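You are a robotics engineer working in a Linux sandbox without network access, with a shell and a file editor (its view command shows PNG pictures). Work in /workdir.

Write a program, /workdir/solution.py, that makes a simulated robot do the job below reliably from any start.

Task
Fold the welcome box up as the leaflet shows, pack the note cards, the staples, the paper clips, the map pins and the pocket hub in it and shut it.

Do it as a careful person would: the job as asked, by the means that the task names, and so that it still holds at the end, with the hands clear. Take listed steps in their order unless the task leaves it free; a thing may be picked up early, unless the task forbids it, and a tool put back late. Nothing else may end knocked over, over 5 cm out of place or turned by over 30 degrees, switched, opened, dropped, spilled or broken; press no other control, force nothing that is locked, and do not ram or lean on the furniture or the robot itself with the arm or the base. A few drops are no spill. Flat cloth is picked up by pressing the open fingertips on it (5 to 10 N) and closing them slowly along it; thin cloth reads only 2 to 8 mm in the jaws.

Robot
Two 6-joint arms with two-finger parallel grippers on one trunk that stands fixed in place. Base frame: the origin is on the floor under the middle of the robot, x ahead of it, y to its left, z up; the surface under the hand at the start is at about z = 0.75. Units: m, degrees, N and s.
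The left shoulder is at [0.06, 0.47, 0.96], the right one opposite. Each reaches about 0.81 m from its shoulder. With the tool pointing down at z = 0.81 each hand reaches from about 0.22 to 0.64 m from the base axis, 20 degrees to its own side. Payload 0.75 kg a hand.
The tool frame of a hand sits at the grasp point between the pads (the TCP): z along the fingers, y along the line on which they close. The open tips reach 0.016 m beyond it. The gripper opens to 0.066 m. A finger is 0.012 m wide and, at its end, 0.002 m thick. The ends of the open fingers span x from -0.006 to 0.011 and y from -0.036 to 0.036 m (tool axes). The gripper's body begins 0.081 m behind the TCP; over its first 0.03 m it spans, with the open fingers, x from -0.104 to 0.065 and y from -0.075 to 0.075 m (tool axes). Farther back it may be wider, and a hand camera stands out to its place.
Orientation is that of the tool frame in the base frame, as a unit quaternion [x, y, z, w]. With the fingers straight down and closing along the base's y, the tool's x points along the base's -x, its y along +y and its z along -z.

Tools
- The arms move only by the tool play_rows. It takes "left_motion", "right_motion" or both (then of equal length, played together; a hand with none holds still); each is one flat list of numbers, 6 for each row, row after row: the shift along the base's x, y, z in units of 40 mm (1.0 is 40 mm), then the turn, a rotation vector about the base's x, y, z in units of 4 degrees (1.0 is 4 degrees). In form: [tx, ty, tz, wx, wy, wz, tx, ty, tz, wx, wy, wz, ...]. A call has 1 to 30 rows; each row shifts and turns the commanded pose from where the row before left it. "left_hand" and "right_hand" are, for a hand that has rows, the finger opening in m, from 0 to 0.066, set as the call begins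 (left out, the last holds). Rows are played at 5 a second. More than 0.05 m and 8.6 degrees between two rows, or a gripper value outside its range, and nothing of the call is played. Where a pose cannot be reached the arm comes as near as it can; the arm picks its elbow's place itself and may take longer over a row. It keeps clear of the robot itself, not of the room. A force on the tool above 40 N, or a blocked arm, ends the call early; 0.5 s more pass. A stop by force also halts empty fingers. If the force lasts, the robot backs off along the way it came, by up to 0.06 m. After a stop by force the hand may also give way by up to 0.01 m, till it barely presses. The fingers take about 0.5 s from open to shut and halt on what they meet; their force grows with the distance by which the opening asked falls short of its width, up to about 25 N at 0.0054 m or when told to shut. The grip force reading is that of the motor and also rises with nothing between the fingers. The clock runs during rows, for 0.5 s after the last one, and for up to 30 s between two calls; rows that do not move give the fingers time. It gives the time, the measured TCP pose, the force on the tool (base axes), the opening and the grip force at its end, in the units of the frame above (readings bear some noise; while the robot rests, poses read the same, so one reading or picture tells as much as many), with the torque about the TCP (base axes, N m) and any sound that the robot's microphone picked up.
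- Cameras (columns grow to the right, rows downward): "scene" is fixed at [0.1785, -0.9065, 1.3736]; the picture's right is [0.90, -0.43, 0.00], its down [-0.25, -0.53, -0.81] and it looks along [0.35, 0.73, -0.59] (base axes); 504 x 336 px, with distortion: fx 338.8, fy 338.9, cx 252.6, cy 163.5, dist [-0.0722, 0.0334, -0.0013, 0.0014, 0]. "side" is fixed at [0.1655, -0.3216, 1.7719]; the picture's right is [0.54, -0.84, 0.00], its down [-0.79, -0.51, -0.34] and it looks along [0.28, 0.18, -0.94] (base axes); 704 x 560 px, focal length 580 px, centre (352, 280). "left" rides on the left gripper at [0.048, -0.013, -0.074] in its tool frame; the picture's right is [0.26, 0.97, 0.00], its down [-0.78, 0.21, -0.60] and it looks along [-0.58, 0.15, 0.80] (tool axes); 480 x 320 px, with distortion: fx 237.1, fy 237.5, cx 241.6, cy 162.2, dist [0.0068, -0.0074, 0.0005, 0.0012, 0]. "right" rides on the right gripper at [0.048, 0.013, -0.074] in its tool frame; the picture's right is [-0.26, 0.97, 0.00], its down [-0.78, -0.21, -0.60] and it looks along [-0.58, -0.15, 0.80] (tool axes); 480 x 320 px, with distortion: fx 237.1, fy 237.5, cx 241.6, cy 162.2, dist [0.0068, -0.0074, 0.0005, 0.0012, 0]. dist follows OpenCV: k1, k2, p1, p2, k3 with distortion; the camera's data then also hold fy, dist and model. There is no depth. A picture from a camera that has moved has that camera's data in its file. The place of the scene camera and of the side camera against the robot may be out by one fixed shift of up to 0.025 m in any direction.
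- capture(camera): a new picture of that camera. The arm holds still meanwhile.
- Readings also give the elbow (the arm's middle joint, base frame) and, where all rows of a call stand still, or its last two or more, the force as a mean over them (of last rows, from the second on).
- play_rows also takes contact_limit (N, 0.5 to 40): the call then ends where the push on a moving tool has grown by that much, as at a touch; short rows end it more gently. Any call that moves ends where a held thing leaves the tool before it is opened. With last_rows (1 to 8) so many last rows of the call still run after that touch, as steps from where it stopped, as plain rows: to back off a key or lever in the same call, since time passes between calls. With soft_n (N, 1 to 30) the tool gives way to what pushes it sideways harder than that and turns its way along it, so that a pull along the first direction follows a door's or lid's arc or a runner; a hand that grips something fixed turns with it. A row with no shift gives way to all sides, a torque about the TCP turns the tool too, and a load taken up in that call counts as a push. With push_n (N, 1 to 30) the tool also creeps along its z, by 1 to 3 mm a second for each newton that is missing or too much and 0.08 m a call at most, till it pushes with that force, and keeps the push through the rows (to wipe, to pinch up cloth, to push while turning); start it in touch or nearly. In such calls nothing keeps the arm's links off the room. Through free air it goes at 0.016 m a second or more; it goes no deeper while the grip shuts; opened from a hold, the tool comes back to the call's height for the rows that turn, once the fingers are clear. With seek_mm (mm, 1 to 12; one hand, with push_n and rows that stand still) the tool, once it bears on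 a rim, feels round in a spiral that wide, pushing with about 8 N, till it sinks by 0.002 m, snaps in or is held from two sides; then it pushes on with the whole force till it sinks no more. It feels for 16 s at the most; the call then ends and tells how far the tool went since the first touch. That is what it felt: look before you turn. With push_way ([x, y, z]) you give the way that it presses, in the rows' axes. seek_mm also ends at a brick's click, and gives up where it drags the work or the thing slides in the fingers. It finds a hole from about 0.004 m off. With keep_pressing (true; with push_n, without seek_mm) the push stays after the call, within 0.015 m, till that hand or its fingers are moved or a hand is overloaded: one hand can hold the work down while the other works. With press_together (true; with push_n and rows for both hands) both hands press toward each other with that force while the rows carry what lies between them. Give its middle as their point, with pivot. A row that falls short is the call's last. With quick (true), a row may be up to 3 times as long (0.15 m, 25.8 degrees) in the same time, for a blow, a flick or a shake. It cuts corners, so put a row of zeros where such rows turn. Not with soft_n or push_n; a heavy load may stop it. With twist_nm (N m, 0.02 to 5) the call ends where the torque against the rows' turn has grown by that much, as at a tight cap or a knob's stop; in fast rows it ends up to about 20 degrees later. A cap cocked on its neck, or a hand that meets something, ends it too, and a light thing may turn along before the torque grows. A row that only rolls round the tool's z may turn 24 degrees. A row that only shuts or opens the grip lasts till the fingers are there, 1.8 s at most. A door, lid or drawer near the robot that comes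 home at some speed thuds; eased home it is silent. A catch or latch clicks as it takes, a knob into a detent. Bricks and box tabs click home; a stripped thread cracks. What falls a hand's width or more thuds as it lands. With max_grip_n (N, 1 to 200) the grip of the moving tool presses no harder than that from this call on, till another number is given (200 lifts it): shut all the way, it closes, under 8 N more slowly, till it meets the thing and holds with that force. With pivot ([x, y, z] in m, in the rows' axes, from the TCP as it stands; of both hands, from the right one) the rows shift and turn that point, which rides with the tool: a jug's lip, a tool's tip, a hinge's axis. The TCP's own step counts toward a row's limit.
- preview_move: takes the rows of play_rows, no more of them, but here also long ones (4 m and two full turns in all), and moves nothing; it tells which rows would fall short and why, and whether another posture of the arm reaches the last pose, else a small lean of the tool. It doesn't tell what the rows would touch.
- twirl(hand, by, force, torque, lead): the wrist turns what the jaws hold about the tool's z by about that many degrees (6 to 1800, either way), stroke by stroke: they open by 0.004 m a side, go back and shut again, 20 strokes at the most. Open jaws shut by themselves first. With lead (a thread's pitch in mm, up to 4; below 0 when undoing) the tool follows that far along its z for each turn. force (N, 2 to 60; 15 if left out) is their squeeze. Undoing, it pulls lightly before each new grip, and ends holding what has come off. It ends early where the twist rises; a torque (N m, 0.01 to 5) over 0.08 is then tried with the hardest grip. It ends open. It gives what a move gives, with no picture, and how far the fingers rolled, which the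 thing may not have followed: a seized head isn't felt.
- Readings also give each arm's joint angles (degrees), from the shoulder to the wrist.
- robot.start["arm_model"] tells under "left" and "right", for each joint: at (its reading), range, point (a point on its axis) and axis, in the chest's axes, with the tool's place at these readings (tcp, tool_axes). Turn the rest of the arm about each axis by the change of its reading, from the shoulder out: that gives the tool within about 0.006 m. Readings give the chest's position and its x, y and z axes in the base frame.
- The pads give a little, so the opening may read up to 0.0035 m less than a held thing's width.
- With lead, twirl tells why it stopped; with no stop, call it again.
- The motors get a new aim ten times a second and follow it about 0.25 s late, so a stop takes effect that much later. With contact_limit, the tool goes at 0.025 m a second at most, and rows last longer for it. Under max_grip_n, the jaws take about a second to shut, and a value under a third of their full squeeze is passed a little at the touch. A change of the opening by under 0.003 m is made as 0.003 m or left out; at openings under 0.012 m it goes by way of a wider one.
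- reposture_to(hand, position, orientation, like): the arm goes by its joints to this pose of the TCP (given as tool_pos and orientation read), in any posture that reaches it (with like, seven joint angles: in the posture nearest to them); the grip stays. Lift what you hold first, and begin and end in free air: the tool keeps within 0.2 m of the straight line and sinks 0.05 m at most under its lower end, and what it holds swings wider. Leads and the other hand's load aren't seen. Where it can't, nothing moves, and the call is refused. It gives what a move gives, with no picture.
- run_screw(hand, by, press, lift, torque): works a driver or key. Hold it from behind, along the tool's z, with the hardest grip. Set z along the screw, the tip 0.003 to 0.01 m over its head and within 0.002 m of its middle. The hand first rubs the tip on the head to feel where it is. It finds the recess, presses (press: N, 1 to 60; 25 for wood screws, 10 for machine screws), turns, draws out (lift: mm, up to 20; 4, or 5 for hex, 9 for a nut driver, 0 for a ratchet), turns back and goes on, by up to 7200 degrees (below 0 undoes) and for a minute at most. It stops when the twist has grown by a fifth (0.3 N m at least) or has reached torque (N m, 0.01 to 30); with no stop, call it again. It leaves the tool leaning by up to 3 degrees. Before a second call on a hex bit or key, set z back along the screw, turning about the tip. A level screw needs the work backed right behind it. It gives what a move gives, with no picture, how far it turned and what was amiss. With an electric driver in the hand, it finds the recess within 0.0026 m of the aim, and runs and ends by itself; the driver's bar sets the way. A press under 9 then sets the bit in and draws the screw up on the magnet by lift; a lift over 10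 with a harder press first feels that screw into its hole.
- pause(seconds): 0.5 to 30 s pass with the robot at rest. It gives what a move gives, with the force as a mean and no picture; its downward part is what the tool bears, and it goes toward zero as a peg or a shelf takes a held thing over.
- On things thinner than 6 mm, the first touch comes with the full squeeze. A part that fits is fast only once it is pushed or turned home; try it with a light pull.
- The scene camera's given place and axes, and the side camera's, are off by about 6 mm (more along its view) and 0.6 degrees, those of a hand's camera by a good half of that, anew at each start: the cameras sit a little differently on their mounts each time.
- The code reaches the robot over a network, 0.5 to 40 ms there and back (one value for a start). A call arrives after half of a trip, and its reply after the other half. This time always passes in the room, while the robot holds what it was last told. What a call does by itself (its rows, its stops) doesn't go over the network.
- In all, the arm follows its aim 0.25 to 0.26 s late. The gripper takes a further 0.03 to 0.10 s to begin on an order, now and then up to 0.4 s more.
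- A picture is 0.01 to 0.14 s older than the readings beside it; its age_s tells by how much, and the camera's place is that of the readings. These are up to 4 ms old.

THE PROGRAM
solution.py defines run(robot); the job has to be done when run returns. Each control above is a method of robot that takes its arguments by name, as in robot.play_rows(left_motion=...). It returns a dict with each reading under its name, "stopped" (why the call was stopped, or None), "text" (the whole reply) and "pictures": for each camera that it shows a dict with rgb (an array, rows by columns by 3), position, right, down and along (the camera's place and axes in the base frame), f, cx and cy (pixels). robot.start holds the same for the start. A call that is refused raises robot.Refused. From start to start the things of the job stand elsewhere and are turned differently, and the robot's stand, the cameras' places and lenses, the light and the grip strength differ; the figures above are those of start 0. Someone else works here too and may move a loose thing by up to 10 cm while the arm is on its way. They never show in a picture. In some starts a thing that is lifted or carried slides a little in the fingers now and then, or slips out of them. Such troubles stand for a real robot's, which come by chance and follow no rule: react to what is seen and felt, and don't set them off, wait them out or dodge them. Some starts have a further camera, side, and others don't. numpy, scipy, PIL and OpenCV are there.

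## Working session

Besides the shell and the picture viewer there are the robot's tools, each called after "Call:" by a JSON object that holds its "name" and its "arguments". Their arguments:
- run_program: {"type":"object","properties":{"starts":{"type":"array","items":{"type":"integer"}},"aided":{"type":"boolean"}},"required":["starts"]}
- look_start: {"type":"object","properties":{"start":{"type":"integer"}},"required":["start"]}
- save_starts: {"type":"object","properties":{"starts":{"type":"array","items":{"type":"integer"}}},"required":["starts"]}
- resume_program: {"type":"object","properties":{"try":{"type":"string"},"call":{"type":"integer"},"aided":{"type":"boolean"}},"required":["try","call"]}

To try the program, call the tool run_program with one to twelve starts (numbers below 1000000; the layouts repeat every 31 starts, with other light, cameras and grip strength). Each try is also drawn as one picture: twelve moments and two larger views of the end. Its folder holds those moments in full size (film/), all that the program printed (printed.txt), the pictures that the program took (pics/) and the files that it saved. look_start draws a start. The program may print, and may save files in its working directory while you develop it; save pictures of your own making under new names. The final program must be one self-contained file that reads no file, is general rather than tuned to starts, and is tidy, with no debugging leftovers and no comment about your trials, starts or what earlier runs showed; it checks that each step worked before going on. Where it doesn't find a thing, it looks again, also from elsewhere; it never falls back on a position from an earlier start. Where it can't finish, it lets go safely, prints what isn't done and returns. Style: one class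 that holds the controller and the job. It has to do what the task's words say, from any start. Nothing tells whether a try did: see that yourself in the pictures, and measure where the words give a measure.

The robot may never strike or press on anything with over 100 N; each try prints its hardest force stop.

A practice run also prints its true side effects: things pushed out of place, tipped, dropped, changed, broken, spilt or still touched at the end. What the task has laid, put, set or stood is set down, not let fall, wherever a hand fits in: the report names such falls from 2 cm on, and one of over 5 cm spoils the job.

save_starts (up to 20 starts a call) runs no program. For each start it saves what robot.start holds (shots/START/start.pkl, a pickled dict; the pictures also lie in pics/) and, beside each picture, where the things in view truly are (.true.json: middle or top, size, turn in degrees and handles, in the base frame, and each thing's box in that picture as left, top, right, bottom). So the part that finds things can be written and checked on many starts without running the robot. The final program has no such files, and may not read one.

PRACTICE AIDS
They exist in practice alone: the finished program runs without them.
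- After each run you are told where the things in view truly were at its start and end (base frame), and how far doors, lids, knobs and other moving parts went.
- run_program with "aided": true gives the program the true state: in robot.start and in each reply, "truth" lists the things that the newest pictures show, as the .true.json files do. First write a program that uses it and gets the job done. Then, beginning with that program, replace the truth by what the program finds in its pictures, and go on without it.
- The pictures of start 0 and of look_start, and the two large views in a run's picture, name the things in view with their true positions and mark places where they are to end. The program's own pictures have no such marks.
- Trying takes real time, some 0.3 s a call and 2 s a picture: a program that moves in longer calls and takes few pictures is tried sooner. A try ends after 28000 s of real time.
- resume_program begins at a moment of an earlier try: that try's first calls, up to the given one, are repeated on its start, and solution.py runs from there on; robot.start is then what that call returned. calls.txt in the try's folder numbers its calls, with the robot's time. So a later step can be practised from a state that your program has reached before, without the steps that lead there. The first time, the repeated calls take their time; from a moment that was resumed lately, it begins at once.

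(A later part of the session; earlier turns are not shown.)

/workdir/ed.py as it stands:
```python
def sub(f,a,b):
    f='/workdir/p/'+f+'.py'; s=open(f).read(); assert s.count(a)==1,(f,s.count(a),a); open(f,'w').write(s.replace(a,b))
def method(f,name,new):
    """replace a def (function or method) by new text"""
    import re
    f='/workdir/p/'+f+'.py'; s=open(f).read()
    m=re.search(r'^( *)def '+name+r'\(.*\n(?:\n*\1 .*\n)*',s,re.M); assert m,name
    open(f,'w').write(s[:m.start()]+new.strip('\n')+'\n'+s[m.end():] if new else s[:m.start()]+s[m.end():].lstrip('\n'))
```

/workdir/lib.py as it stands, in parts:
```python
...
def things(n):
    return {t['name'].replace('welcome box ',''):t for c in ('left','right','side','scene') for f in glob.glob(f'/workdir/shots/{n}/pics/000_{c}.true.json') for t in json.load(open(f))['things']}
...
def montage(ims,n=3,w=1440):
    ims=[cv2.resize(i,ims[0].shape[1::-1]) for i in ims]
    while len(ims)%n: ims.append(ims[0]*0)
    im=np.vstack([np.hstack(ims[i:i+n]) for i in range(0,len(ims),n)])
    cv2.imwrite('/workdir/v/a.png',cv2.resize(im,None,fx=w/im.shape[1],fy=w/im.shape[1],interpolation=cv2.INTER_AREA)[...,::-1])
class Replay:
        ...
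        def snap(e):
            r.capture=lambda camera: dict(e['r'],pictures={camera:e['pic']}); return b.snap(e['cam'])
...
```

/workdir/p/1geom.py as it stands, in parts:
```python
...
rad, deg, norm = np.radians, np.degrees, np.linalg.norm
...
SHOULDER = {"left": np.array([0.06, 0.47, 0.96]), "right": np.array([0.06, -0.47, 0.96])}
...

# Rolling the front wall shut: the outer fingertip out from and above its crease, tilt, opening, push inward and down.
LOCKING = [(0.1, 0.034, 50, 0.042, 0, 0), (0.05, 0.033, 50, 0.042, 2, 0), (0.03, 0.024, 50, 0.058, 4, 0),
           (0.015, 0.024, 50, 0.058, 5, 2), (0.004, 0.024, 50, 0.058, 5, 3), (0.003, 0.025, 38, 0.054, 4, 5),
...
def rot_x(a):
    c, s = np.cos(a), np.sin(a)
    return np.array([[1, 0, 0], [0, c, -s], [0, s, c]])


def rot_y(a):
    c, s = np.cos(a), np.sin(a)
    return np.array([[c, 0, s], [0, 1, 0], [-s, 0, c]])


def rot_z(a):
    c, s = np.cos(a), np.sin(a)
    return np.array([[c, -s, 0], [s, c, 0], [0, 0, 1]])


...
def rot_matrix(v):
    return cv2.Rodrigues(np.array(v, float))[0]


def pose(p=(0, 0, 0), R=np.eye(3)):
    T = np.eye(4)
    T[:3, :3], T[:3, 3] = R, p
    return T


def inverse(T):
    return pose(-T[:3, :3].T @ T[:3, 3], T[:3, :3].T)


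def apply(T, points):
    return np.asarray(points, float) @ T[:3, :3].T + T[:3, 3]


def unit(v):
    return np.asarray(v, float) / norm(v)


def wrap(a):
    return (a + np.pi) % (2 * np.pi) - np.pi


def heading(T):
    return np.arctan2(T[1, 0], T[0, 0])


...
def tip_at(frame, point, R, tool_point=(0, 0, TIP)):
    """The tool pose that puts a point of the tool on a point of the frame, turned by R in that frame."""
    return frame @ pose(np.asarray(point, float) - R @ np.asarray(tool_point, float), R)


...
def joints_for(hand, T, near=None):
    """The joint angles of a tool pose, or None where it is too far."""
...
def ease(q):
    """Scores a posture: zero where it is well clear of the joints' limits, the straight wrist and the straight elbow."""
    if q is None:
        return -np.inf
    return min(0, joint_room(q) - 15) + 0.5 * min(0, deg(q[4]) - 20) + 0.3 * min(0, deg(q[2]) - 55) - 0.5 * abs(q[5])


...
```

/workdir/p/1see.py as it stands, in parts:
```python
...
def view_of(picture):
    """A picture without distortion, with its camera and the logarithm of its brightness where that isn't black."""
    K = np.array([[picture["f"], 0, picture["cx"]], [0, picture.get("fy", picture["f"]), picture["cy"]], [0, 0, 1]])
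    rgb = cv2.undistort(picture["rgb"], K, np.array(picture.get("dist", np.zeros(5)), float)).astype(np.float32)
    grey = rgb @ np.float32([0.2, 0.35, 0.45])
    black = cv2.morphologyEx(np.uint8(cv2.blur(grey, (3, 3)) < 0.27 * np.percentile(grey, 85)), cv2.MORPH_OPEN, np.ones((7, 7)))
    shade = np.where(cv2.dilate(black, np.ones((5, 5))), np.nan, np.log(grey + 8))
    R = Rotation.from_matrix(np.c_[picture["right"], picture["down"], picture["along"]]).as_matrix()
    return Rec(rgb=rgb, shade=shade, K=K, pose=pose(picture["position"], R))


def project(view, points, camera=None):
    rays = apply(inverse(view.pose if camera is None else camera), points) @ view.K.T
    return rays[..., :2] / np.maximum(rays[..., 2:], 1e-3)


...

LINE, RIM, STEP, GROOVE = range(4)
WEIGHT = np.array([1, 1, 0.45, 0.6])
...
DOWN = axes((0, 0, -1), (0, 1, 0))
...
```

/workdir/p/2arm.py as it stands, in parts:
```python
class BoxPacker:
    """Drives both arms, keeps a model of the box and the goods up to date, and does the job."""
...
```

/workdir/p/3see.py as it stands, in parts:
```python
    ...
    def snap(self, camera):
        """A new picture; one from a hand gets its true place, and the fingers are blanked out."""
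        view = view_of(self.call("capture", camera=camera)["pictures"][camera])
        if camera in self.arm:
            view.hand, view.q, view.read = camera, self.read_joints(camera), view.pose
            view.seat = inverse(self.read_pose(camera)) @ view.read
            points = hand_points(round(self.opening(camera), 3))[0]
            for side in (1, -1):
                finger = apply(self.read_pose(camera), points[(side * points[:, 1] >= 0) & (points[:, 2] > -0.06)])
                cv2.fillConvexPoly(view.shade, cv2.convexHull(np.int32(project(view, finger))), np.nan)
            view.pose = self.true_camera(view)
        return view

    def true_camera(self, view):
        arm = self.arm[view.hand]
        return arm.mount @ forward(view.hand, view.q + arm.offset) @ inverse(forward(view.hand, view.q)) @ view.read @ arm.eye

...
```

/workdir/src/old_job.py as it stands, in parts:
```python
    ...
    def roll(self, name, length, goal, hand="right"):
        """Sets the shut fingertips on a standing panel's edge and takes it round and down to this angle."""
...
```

```bash
cd /workdir && ./o
```

```text
== 082_start20
right 0 1 -6.907067339078814 [[ 0. 1. 0. ]
 [ 0.866 0. 0.5 ]
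 [ 0.5 0. -0.866]]
MARK arr 782 t 1745.7
788 ramp e 1 -4 0 F 2 1 13 op 19.6 0 @.435 -.084 154 tilt2
798 [90. 52. 0.08 42. ] e 0 1 -1 F 1 3 1 op 11.9 0 @.45 -.076 163 tilt54 bw=44
800 [90. 66. 0.08 38. ] e -1 1 -1 F 1 4 1 op 11.9 0 @.453 -.065 159 tilt57
802 [90. 74. 0.1 35. ] e -1 0 -1 F 1 5 1 op 11.9 0 @.463 -.042 156 tilt52
804 [90. 81. 0.1 33. ] e -2 1 1 F 1 4 2 op 11.9 0 @.468 -.03 158 tilt48 bw=49
806 ramp e 3 -18 -17 F 0 0 1 op 19.6 0 @.468 -.03 158 tilt48
809 free e -2 0 0 F 1 5 2 op 11.9 0 @.467 -.031 158 tilt48 bw=51
811 (90, 86, 0.115, 30) e -2 3 -2 F 1 6 3 op 11.9 0 @.476 -.013 158 tilt43 bw=61
813 (90, 90, 0.125, 28) e -1 7 -6 F 2 5 1 op 11.9 0 @.482 .006 161 tilt37 bw=64
815 (90, 90, 0.125, 28) e 0 10 -13 F -1 1 2 op 11.9 0 @.482 .01 161 tilt34
817 (90, 90, 0.125, 28) e 5 22 -34 F -1 0 2 op 11.9 0 @.481 .018 161 tilt26 bw=66
820 off e -2 1 0 F 0 2 -2 op 11.9 0 @.486 .027 161 tilt35 bw=52
real 56 cpu 1 sim 1789.7 calls 820
```

```bash
cd /workdir
cat > t22.py <<'E'
from lib import *
ims=[]
for r in sorted(glob.glob('runs/07[458]*/log.pkl')):
    L=pickle.load(open(r,'rb')); e=[e for e in L if 'track' not in e and int(e['tag'])<50][-1]; print(r,e['tag'],e['cam']); ims.append(e['pic']['rgb'])
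n=[n for n in range(31) if sum(t['name'] in('pocket hub','note cards') for t in json.load(open(f'shots/{n}/pics/000_left.true.json'))['things'])==2]; print(n)
ims=ims[-4:]+[cv2.imread(f'shots/{k}/pics/000_left.png')[...,::-1] for k in n[:12]]
montage(ims,4,1600)
S={}
for n in range(31):
    for k,t in things(n).items():
        if k in('note cards','staples','paper clips','map pins','pocket hub'): S.setdefault(k,set()).add(tuple(t['size']))
print(S, t)
E
python3 t22.py
```

```text
runs/074_start20/log.pkl 49 left
runs/074_start6/log.pkl 48 left
runs/075_start20/log.pkl 44 left
runs/075_start6/log.pkl 46 left
runs/078_start20/log.pkl 44 left
runs/078_start6/log.pkl 46 left
[0, 1, 2, 3, 4, 5, 6, 7, 8, 9, 10, 11, 12, 13, 14, 15, 16, 17, 18, 19, 20, 21, 22, 23, 24, 25, 26, 27, 28, 29, 30]
{'note cards': {(0.088, 0.054, 0.018)}, 'staples': {(0.064, 0.036, 0.017)}, 'paper clips': {(0.054, 0.038, 0.02)}, 'map pins': {(0.048, 0.036, 0.02)}, 'pocket hub': {(0.056, 0.034, 0.017)}} {'name': 'welcome box left back ear', 'centre': [0.457, -0.177, 0.751], 'handles': [[0.448, -0.198, 0.751]], 'moves': 'turns', 'axis': [-1.0, 0.0, 0.0], 'pivot': [0.458, -0.15, 0.751], 'now': 0.0, 'shut_open': [90.0, 0.0], 'box': [261, 144, 274, 154]}
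```

View /workdir/v/a.png

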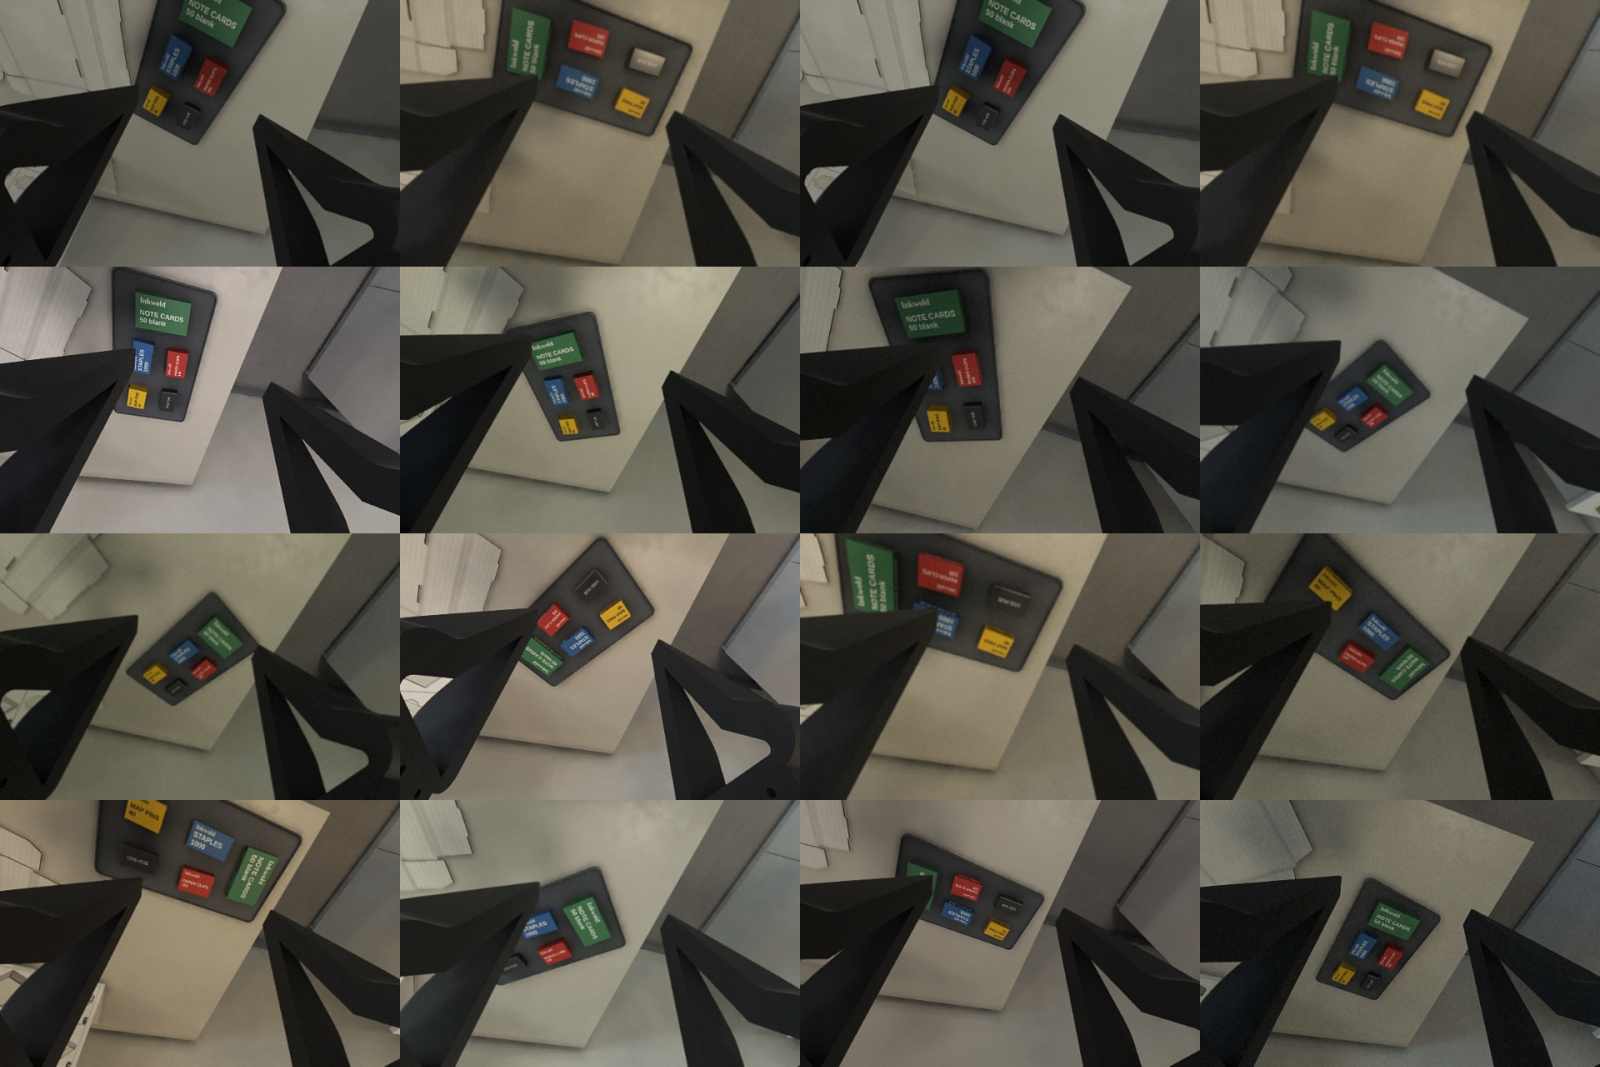

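```bash
cd /workdir && cat > t22.py <<'E'
from lib import *
N=('note cards','staples','paper clips','map pins','pocket hub')
for n in range(31):
    T=things(n); o=[]
    for k in N:
        t=T[k]; F=pose(t['centre'],rot_z(rad(t['yaw']))); r=[]
        for turn,leans in ((0,(0,)),(0,(12,-12)),(0,(24,-24)),(90,(0,12,-12))):
            ok=[abs(tilt) for tilt in range(-50,51,5) for lean in leans for s in (0,180) if ease(joints_for('left',tip_at(F,(0,0,-0.005),rot_z(rad(turn+s))@rot_x(rad(lean))@rot_y(rad(tilt))@DOWN)))>-10]
            r.append(min(ok) if ok else '-')
        if r[0]=='-' or r[0]>10: o.append(f"{k[-5:]} {norm((F[:3,3]-SHOULDER['left'])[:2]):.2f} "+'/'.join(map(str,r)))
    if o: print(n,' | '.join(o))
E
python3 t22.py
```

```text
0  pins 0.61 15/5/0/0
1 aples 0.60 25/0/0/5 |  pins 0.65 -/20/5/20
2  pins 0.63 35/10/0/10
3  pins 0.68 30/35/35/- | t hub 0.68 30/30/35/-
4  pins 0.63 15/15/10/10 | t hub 0.64 20/15/15/-
5 cards 0.61 -/0/0/10
9  pins 0.67 30/25/25/- | t hub 0.68 35/30/30/-
11  pins 0.70 40/40/35/- | t hub 0.68 35/30/30/-
12 clips 0.61 15/0/0/5 | t hub 0.65 -/20/5/20
13  pins 0.67 30/25/20/- | t hub 0.70 40/35/30/-
14  pins 0.62 20/5/0/5 | t hub 0.66 45/25/15/25
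16 cards 0.63 30/10/0/10
17 cards 0.60 15/0/0/0
18 cards 0.59 -/0/0/5
19 cards 0.70 -/40/30/- | aples 0.63 35/10/0/10 | clips 0.69 -/-/-/30 | t hub 0.64 -/-/0/15
20  pins 0.67 25/25/25/- | t hub 0.65 20/20/20/-
21  pins 0.61 15/5/0/0
22 clips 0.60 15/0/0/5
23 cards 0.67 -/40/15/25 | clips 0.63 20/10/0/5
25 cards 0.66 -/-/5/20
```

```bash
cd /workdir && python3 - <<'E'
from ed import *
sub('1geom','''
# Rolling the front wall''','''
# The goods: length, width and height, colour, and their places on the box's floor.
GOODS = {"map pins": Rec(size=(0.048, 0.036, 0.02), colour=(0.4, 0.3, -0.8), berth=(0.054, 0.038)),
         "pocket hub": Rec(size=(0.056, 0.034, 0.017), colour=None, berth=(-0.054, 0.034)),
         "staples": Rec(size=(0.064, 0.036, 0.017), colour=(-0.7, 0, 0.7), berth=(0.054, -0.027)),
         "paper clips": Rec(size=(0.054, 0.038, 0.02), colour=(0.8, -0.4, -0.4), berth=(-0.055, -0.03)),
         "note cards": Rec(size=(0.088, 0.054, 0.018), colour=(-0.7, 0.7, 0), berth=(0, 0.008))}

# Rolling the front wall''')
sub('1see','''LINE, RIM, STEP, GROOVE = range(4)''','''def looks_like(view, colour):
    """The logarithm of a picture's colours, and how well each pixel has this hue, or is dark and has none."""
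    logs = np.log(view.rgb / np.percentile(view.rgb, 90, axis=(0, 1)) + 0.08) + view.hidden[..., None]
    hue = cv2.blur(np.nan_to_num(logs - logs.mean(2, keepdims=True)), (3, 3))
    if colour is None:
        logs[cv2.dilate(norm(hue, axis=2), np.ones((5, 5))) > 0.38] = np.nan
        return np.float32(logs), np.float32(logs.mean(2) < -0.35)
    return np.float32(logs), np.float32(np.clip(25 * (hue @ unit(colour) - 0.8 * norm(hue, axis=2)) - 0.6, 0, 1))


def find_good(view, good, near, reach, cell=0.001):
    """Looks for a block's edges and colour within reach of a pose, in its plane; gives a score up to 1 and the block's pose."""
    logs, match = looks_like(view, good.colour)
    n, halves = int((reach + 0.05) / cell), [round(size / 2 / cell) for size in good.size[:2]]

    def flat(image, frame, z):
        onto = view.K @ (inverse(view.pose) @ frame)[:3] @ [[0, cell, -n * cell], [cell, 0, -n * cell], [0, 0, z], [0, 0, 1]]
        return cv2.warpPerspective(image, onto, (2 * n + 1,) * 2, flags=cv2.INTER_LINEAR | cv2.WARP_INVERSE_MAP, borderValue=[np.nan] * 3)

    def edges(image, axis):
        order = 1 - 2 * axis
        slope = norm(cv2.blur(np.nan_to_num(np.gradient(image, axis=axis)), (17, 1)[::order]), axis=2)
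        return cv2.blur(slope / (slope + 0.1), (2 * halves[1 - axis] - 17, 1)[::order])

    found = []
    for turn in rad(range(-90, 90, 2)):
        frame, score = near @ pose(R=rot_z(turn)), 0
        top, foot, eye = flat(logs, frame, good.size[2]), flat(logs, frame, 0), apply(inverse(frame), view.pose[:3, 3])
        for axis, half in enumerate(halves):
            upper, lower = edges(top, axis), edges(foot, axis)
            for side in (1, -1):
                shows = np.expand_dims(np.clip(side * (eye[axis] - np.arange(-n, n + 1) * cell) / 0.04, 0, 0.5), 1 - axis)
                score = score + np.roll(upper + shows * (lower - upper), -side * half, axis) / 4
        score *= np.minimum(1, 1.6 * cv2.blur(np.nan_to_num(flat(match, frame, good.size[2])), (2 * halves[1] - 3, 2 * halves[0] - 3)))
        found.append((score.max(), frame @ pose((*(np.array(np.unravel_index(score.argmax(), score.shape)) - n) * cell, 0))))
    return max(found, key=lambda pair: pair[0])


LINE, RIM, STEP, GROOVE = range(4)''')
sub('1see',"return Rec(rgb=rgb, shade=shade,","return Rec(rgb=rgb, shade=shade, hidden=np.zeros_like(grey),")
sub('3see',"cv2.fillConvexPoly(view.shade, cv2.convexHull(np.int32(project(view, finger))), np.nan)\n            view.pose = self.true_camera(view)",
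"cv2.fillConvexPoly(view.hidden, cv2.convexHull(np.int32(project(view, finger))), np.nan)\n            view.shade, view.pose = view.shade + view.hidden, self.true_camera(view)")
E
cat >> lib.py <<'E'
def draw_good(im,v,g,T,z=1,c=(255,255,255)):
    P=(project(v,apply(T,np.array([(1,1,2),(1,-1,2),(-1,-1,2),(-1,1,2)])*g.size/2))+.5)*z-.5
    for p in P: cv2.circle(im,tuple(int(x) for x in p*16),28,c,-1,cv2.LINE_AA,4)
    return P.mean(0)
E
cat > t23.py <<'E'
from lib import *
from multiprocessing import Pool
cv2.setNumThreads(1)
def one(n):
    st=pickle.load(open(f'shots/{n}/start.pkl','rb')); b=BoxPacker(Rec(start=st,capture=lambda camera:st)); v=b.snap('left'); T=things(n)
    L={t['name']:t for t in json.load(open(f'shots/{n}/pics/000_left.true.json'))['things'] if t['name'] in GOODS}
    P=np.array([t['centre'] for t in L.values()]); U=np.array([np.reshape(t['box'],(2,2)).mean(0) for t in L.values()]); C=v.pose
    f=lambda x:C@pose(x[:3]*.005,rot_matrix(x[3:]*.06))
    v.pose=f(least_squares(lambda x:np.r_[x,(project(v,P,f(x))-U).ravel()],np.zeros(6),loss='soft_l1').x)
    im=cv2.resize(np.clip(v.rgb*330/np.percentile(v.rgb,98),0,255).astype(np.uint8),None,fx=1.5,fy=1.5,interpolation=cv2.INTER_CUBIC); o=[]; t0=time.time()
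    for k,g in GOODS.items():
        s,F=find_good(v,g,pose((*P.mean(0)[:2],.754)),.15); draw_good(im,v,g,F,1.5,(255,0,255))
        e=norm(F[:2,3]-T[k]['centre'][:2])*1000; a=deg(wrap(2*(heading(F)-rad(T[k]['yaw']))))/2
        o.append(f'{s*100:.0f}'+(f'({e:.0f},{a:.0f})' if e>3 or abs(a)>3 else ''))
    return f'{n}: '+' '.join(o)+f' t{time.time()-t0:.0f}'*(n==0),cv2.getRectSubPix(im,(300,300),tuple(U.mean(0)*1.5))
R=Pool(2).map(one,[int(a) for a in sys.argv[1:]] or range(31)); print('\n'.join(r[0] for r in R)); montage([r[1] for r in R][:15],5,1500)
E
time OMP_NUM_THREADS=1 python3 t23.py
```

```text
multiprocessing.pool.RemoteTraceback: 
"""
Traceback (most recent call last):
  File "/workdir/t23.py", line 7, in one
    P=np.array([t['centre'] for t in L.values()]); U=np.array([np.reshape(t['box'],(2,2)).mean(0) for t in L.values()]); C=v.pose
                                                                          ~^^^^^^^
KeyError: 'box'
"""

The above exception was the direct cause of the following exception:

Traceback (most recent call last):
  File "/workdir/t23.py", line 16, in <module>
    R=Pool(2).map(one,[int(a) for a in sys.argv[1:]] or range(31)); print('\n'.join(r[0] for r in R)); montage([r[1] for r in R][:15],5,1500)
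KeyError: 'box'

real	1m42.382s
user	2m58.502s
sys	0m7.073s
```

View /workdir/v/a.png

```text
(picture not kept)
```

```bash
cd /workdir && sed -i "s/if t\['name'\] in GOODS}/if t['name'] in GOODS and 'box' in t}/" t23.py && time OMP_NUM_THREADS=1 python3 t23.py
```

```text
multiprocessing.pool.RemoteTraceback: 
"""
Traceback (most recent call last):
  File "/workdir/t23.py", line 9, in one
    v.pose=f(least_squares(lambda x:np.r_[x,(project(v,P,f(x))-U).ravel()],np.zeros(6),loss='soft_l1').x)
             ~~~~~~~~~~~~~^^^^^^^^^^^^^^^^^^^^^^^^^^^^^^^^^^^^^^^^^^^^^^^^^^^^^^^^^^^^^^^^^^^^^^^^^^^^
  File "/workdir/t23.py", line 9, in <lambda>
    v.pose=f(least_squares(lambda x:np.r_[x,(project(v,P,f(x))-U).ravel()],np.zeros(6),loss='soft_l1').x)
                                             ~~~~~~~^^^^^^^^^^
  File "<string>", line 31, in project
  File "<string>", line 130, in apply
ValueError: matmul: Input operand 1 has a mismatch in its core dimension 0, with gufunc signature (n?,k),(k,m?)->(n?,m?) (size 3 is different from 0)
"""

The above exception was the direct cause of the following exception:

Traceback (most recent call last):
  File "/workdir/t23.py", line 16, in <module>
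    R=Pool(2).map(one,[int(a) for a in sys.argv[1:]] or range(31)); print('\n'.join(r[0] for r in R)); montage([r[1] for r in R][:15],5,1500)
ValueError: matmul: Input operand 1 has a mismatch in its core dimension 0, with gufunc signature (n?,k),(k,m?)->(n?,m?) (size 3 is different from 0)

real	2m30.449s
user	4m45.051s
sys	0m11.318s
```

View /workdir/v/a.png

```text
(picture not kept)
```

```bash
cd /workdir && python3 - <<'E'
from ed import *
method('1see','find_good','''
def find_good(view, good, near, reach):
    """Looks for a block's edges and colour within reach of a pose, in its plane; gives a score up to 1 and the block's pose."""
    logs, match = looks_like(view, good.colour)

    def best_shift(frame, reach, cell):
        def flat(image, z):
            onto = view.K @ (inverse(view.pose) @ frame)[:3] @ [[0, cell, -n * cell], [cell, 0, -n * cell], [0, 0, z], [0, 0, 1]]
            return cv2.warpPerspective(image, onto, (2 * n + 1,) * 2, flags=cv2.INTER_LINEAR | cv2.WARP_INVERSE_MAP, borderValue=[np.nan] * 3)

        def edges(image, axis):
            order, piece = 1 - 2 * axis, round(0.008 / cell) * 2 + 1
            slope = norm(cv2.blur(np.nan_to_num(np.gradient(image, axis=axis)), (piece, 1)[::order]), axis=2)
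            return cv2.blur(slope / (slope + 0.1), (2 * halves[1 - axis] - piece, 1)[::order])

        n, halves, score = int((reach + good.size[0] / 2) / cell), [round(size / 2 / cell) for size in good.size[:2]], 0
        top, foot, eye = flat(logs, good.size[2]), flat(logs, 0), apply(inverse(frame), view.pose[:3, 3])
        for axis, half in enumerate(halves):
            upper, lower = edges(top, axis), edges(foot, axis)
            for side in (1, -1):
                shows = np.expand_dims(np.clip((side * (eye[axis] - np.arange(-n, n + 1) * cell) - half * cell) / 0.04, 0, 0.5), 1 - axis)
                score = score + np.roll(upper + shows * (lower - upper), -side * half, axis) / 4
        score *= np.minimum(1, 1.6 * cv2.blur(np.nan_to_num(flat(match, good.size[2])), (2 * halves[1] - 3, 2 * halves[0] - 3)))
        return Rec(score=score.max(), pose=frame @ pose((*(np.array(np.unravel_index(score.argmax(), score.shape)) - n) * cell, 0)))

    for turns, cell in ((range(-90, 90, 4), 0.002), (range(-4, 5), 0.001)):
        found = max((best_shift(near @ pose(R=rot_z(turn)), reach, cell) for turn in rad(turns)), key=lambda found: found.score)
        near, reach = found.pose, 0.008
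    return found
''')
E
sed -i "s/s,F=find_good(v,g,pose((\*P.mean(0)\[:2\],.754)),.15)/s,F=vars(find_good(v,g,pose((*P.mean(0)[:2],.754)),.17)).values()/; s/^    P=np.array/    if len(L)<3: return '',np.zeros((300,300,3),np.uint8)\n    P=np.array/" t23.py && time OMP_NUM_THREADS=1 python3 t23.py 2>&1 | tail -32
```

```text
0: 80 64(194,88) 52(11,1) 74 73 t2
1: 70 59(193,-87) 60 67 53(45,0)
2: 74 67(188,-1) 19(31,-36) 71 77
3: 64 50(196,90) 58 58 56
4: 68 50(9,-2) 58 61 58
5: 81 62(202,-2) 66 71 43
6: 75 51(168,87) 40(32,-86) 72 44(45,0)
7: 82 58(205,89) 68 66 62
8: 68 57(180,-1) 73 72 45(4,-1)
9: 0(409,-33) 58(190,-3) 55(5,1) 61(3,-2) 58(7,-2)
10: 75 46(16,2) 65 73 15(28,-90)
11: 75 61(187,-89) 68 68 70
12: 0(386,-7) 58(169,-85) 23(34,76) 54(11,66) 62(1,3)
13: 67 46(171,-89) 62 58 49
14: 2(18,71) 52(195,-90) 18(39,77) 55(13,79) 63
15: 0(351,12) 52(11,-1) 49(25,2) 70 74
16: 72 38(11,1) 58(5,-2) 51(4,-3) 7(40,86)
17: 71 50(174,-90) 56(3,3) 61 54
18: 76 53(202,-5) 61(4,-2) 59(4,-1) 17(20,-85)

20: 67 60(193,83) 66 66 69
21: 77 64(188,-3) 48 74 78
22: 81 60(201,1) 68 65 63
23: 77 56(202,85) 69 55 59
24: 82 65(5,1) 61 74 36(22,-88)
25: 77(5,-4) 52(224,84) 61(7,-3) 2(21,85) 19(32,-84)
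26: 5(8,-89) 60(207,0) 62 64 54(6,0)
27: 77 57 71 77 70
28: 81 69(187,-88) 71 74 72
29: 70 62(180,-4) 27(30,-90) 69 74
30: 79 49(194,-6) 57 13(25,3) 52
real	0m22.627s
user	0m43.824s
sys	0m0.388s
```

View /workdir/v/a.png

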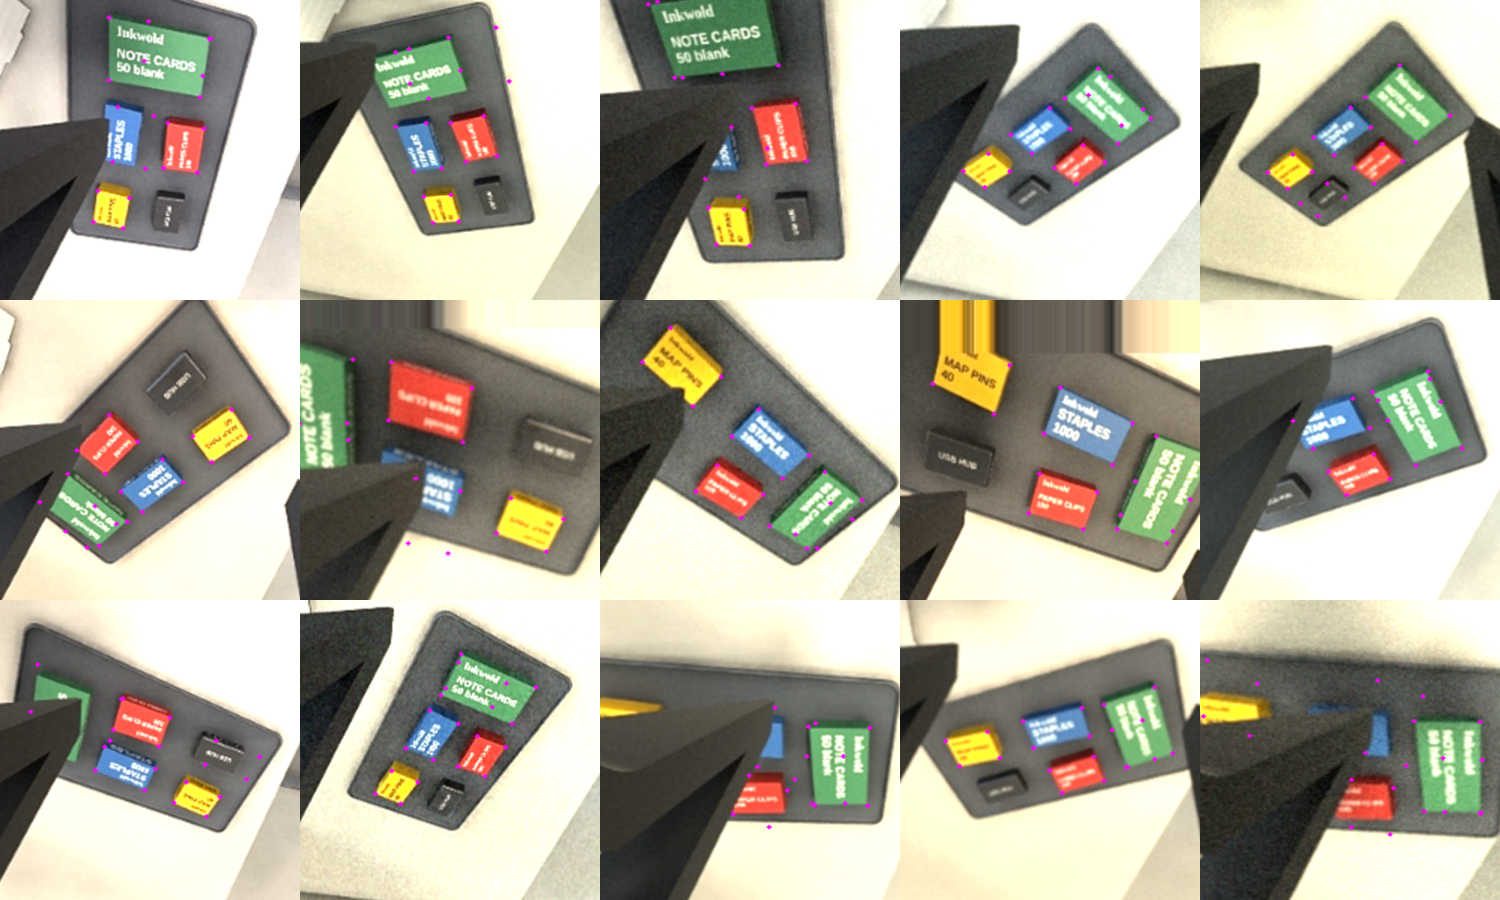

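```bash
cd /workdir && python3 - <<'E'
from ed import *
sub('1see',"logs[cv2.dilate(norm(hue, axis=2), np.ones((5, 5))) > 0.38] = np.nan","logs[cv2.dilate(cv2.blur(norm(hue, axis=2), (3, 3)), np.ones((7, 7))) > 0.27] = np.nan")
sub('1see',"""        score *= np.minimum""","""        if good.colour is None:                           # it hardly shows on the tray but for a light line of print
            line = cv2.blur(np.nan_to_num(top.mean(2)), (round(0.004 / cell) + 1, round(0.006 / cell) * 2 + 1))
            line = np.maximum(0, line - np.max([np.roll(line, round(aside / cell), 1) for aside in (-0.011, -0.006, 0.006, 0.011)], 0))
            score = 0.9 * score + 0.4 * np.min([np.roll(line / (line + 0.1), round(along / cell), 0) for along in (-0.01, 0, 0.01)], 0)
        score *= np.minimum""")
E
sed -i "s/for k,g in GOODS.items():/for k,g in list(GOODS.items())[1:2]:/; s/tuple(U.mean(0)\*1.5))/tuple(project(v,T[k]['centre'])*1.5))/; s/(300,300/(130,130/g; s/\[:15\],5,1500/,8,1400/; s/'\\\\n'.join/' '.join/" t23.py && time OMP_NUM_THREADS=1 python3 t23.py 2>&1 | tail -32
```

```text
0: 73(1,-4) t0 1: 67(4,0) 2: 74 3: 70 4: 72(4,-2) 5: 74 6: 65 7: 42(222,-2) 8: 76 9: 56(5,2) 10: 73(4,4) 11: 77 12: 43(225,-2) 13: 69 14: 45(229,3) 15: 79(4,-1) 16: 66(33,-2) 17: 69 18: 69(1,-3)  20: 75(2,-4) 21: 74(1,-4) 22: 78 23: 38(109,83) 24: 88(5,1) 25: 75 26: 43(224,-8) 27: 83 28: 70 29: 70 30: 63(2,-5)
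real	0m5.172s
user	0m9.620s
sys	0m0.190s
```

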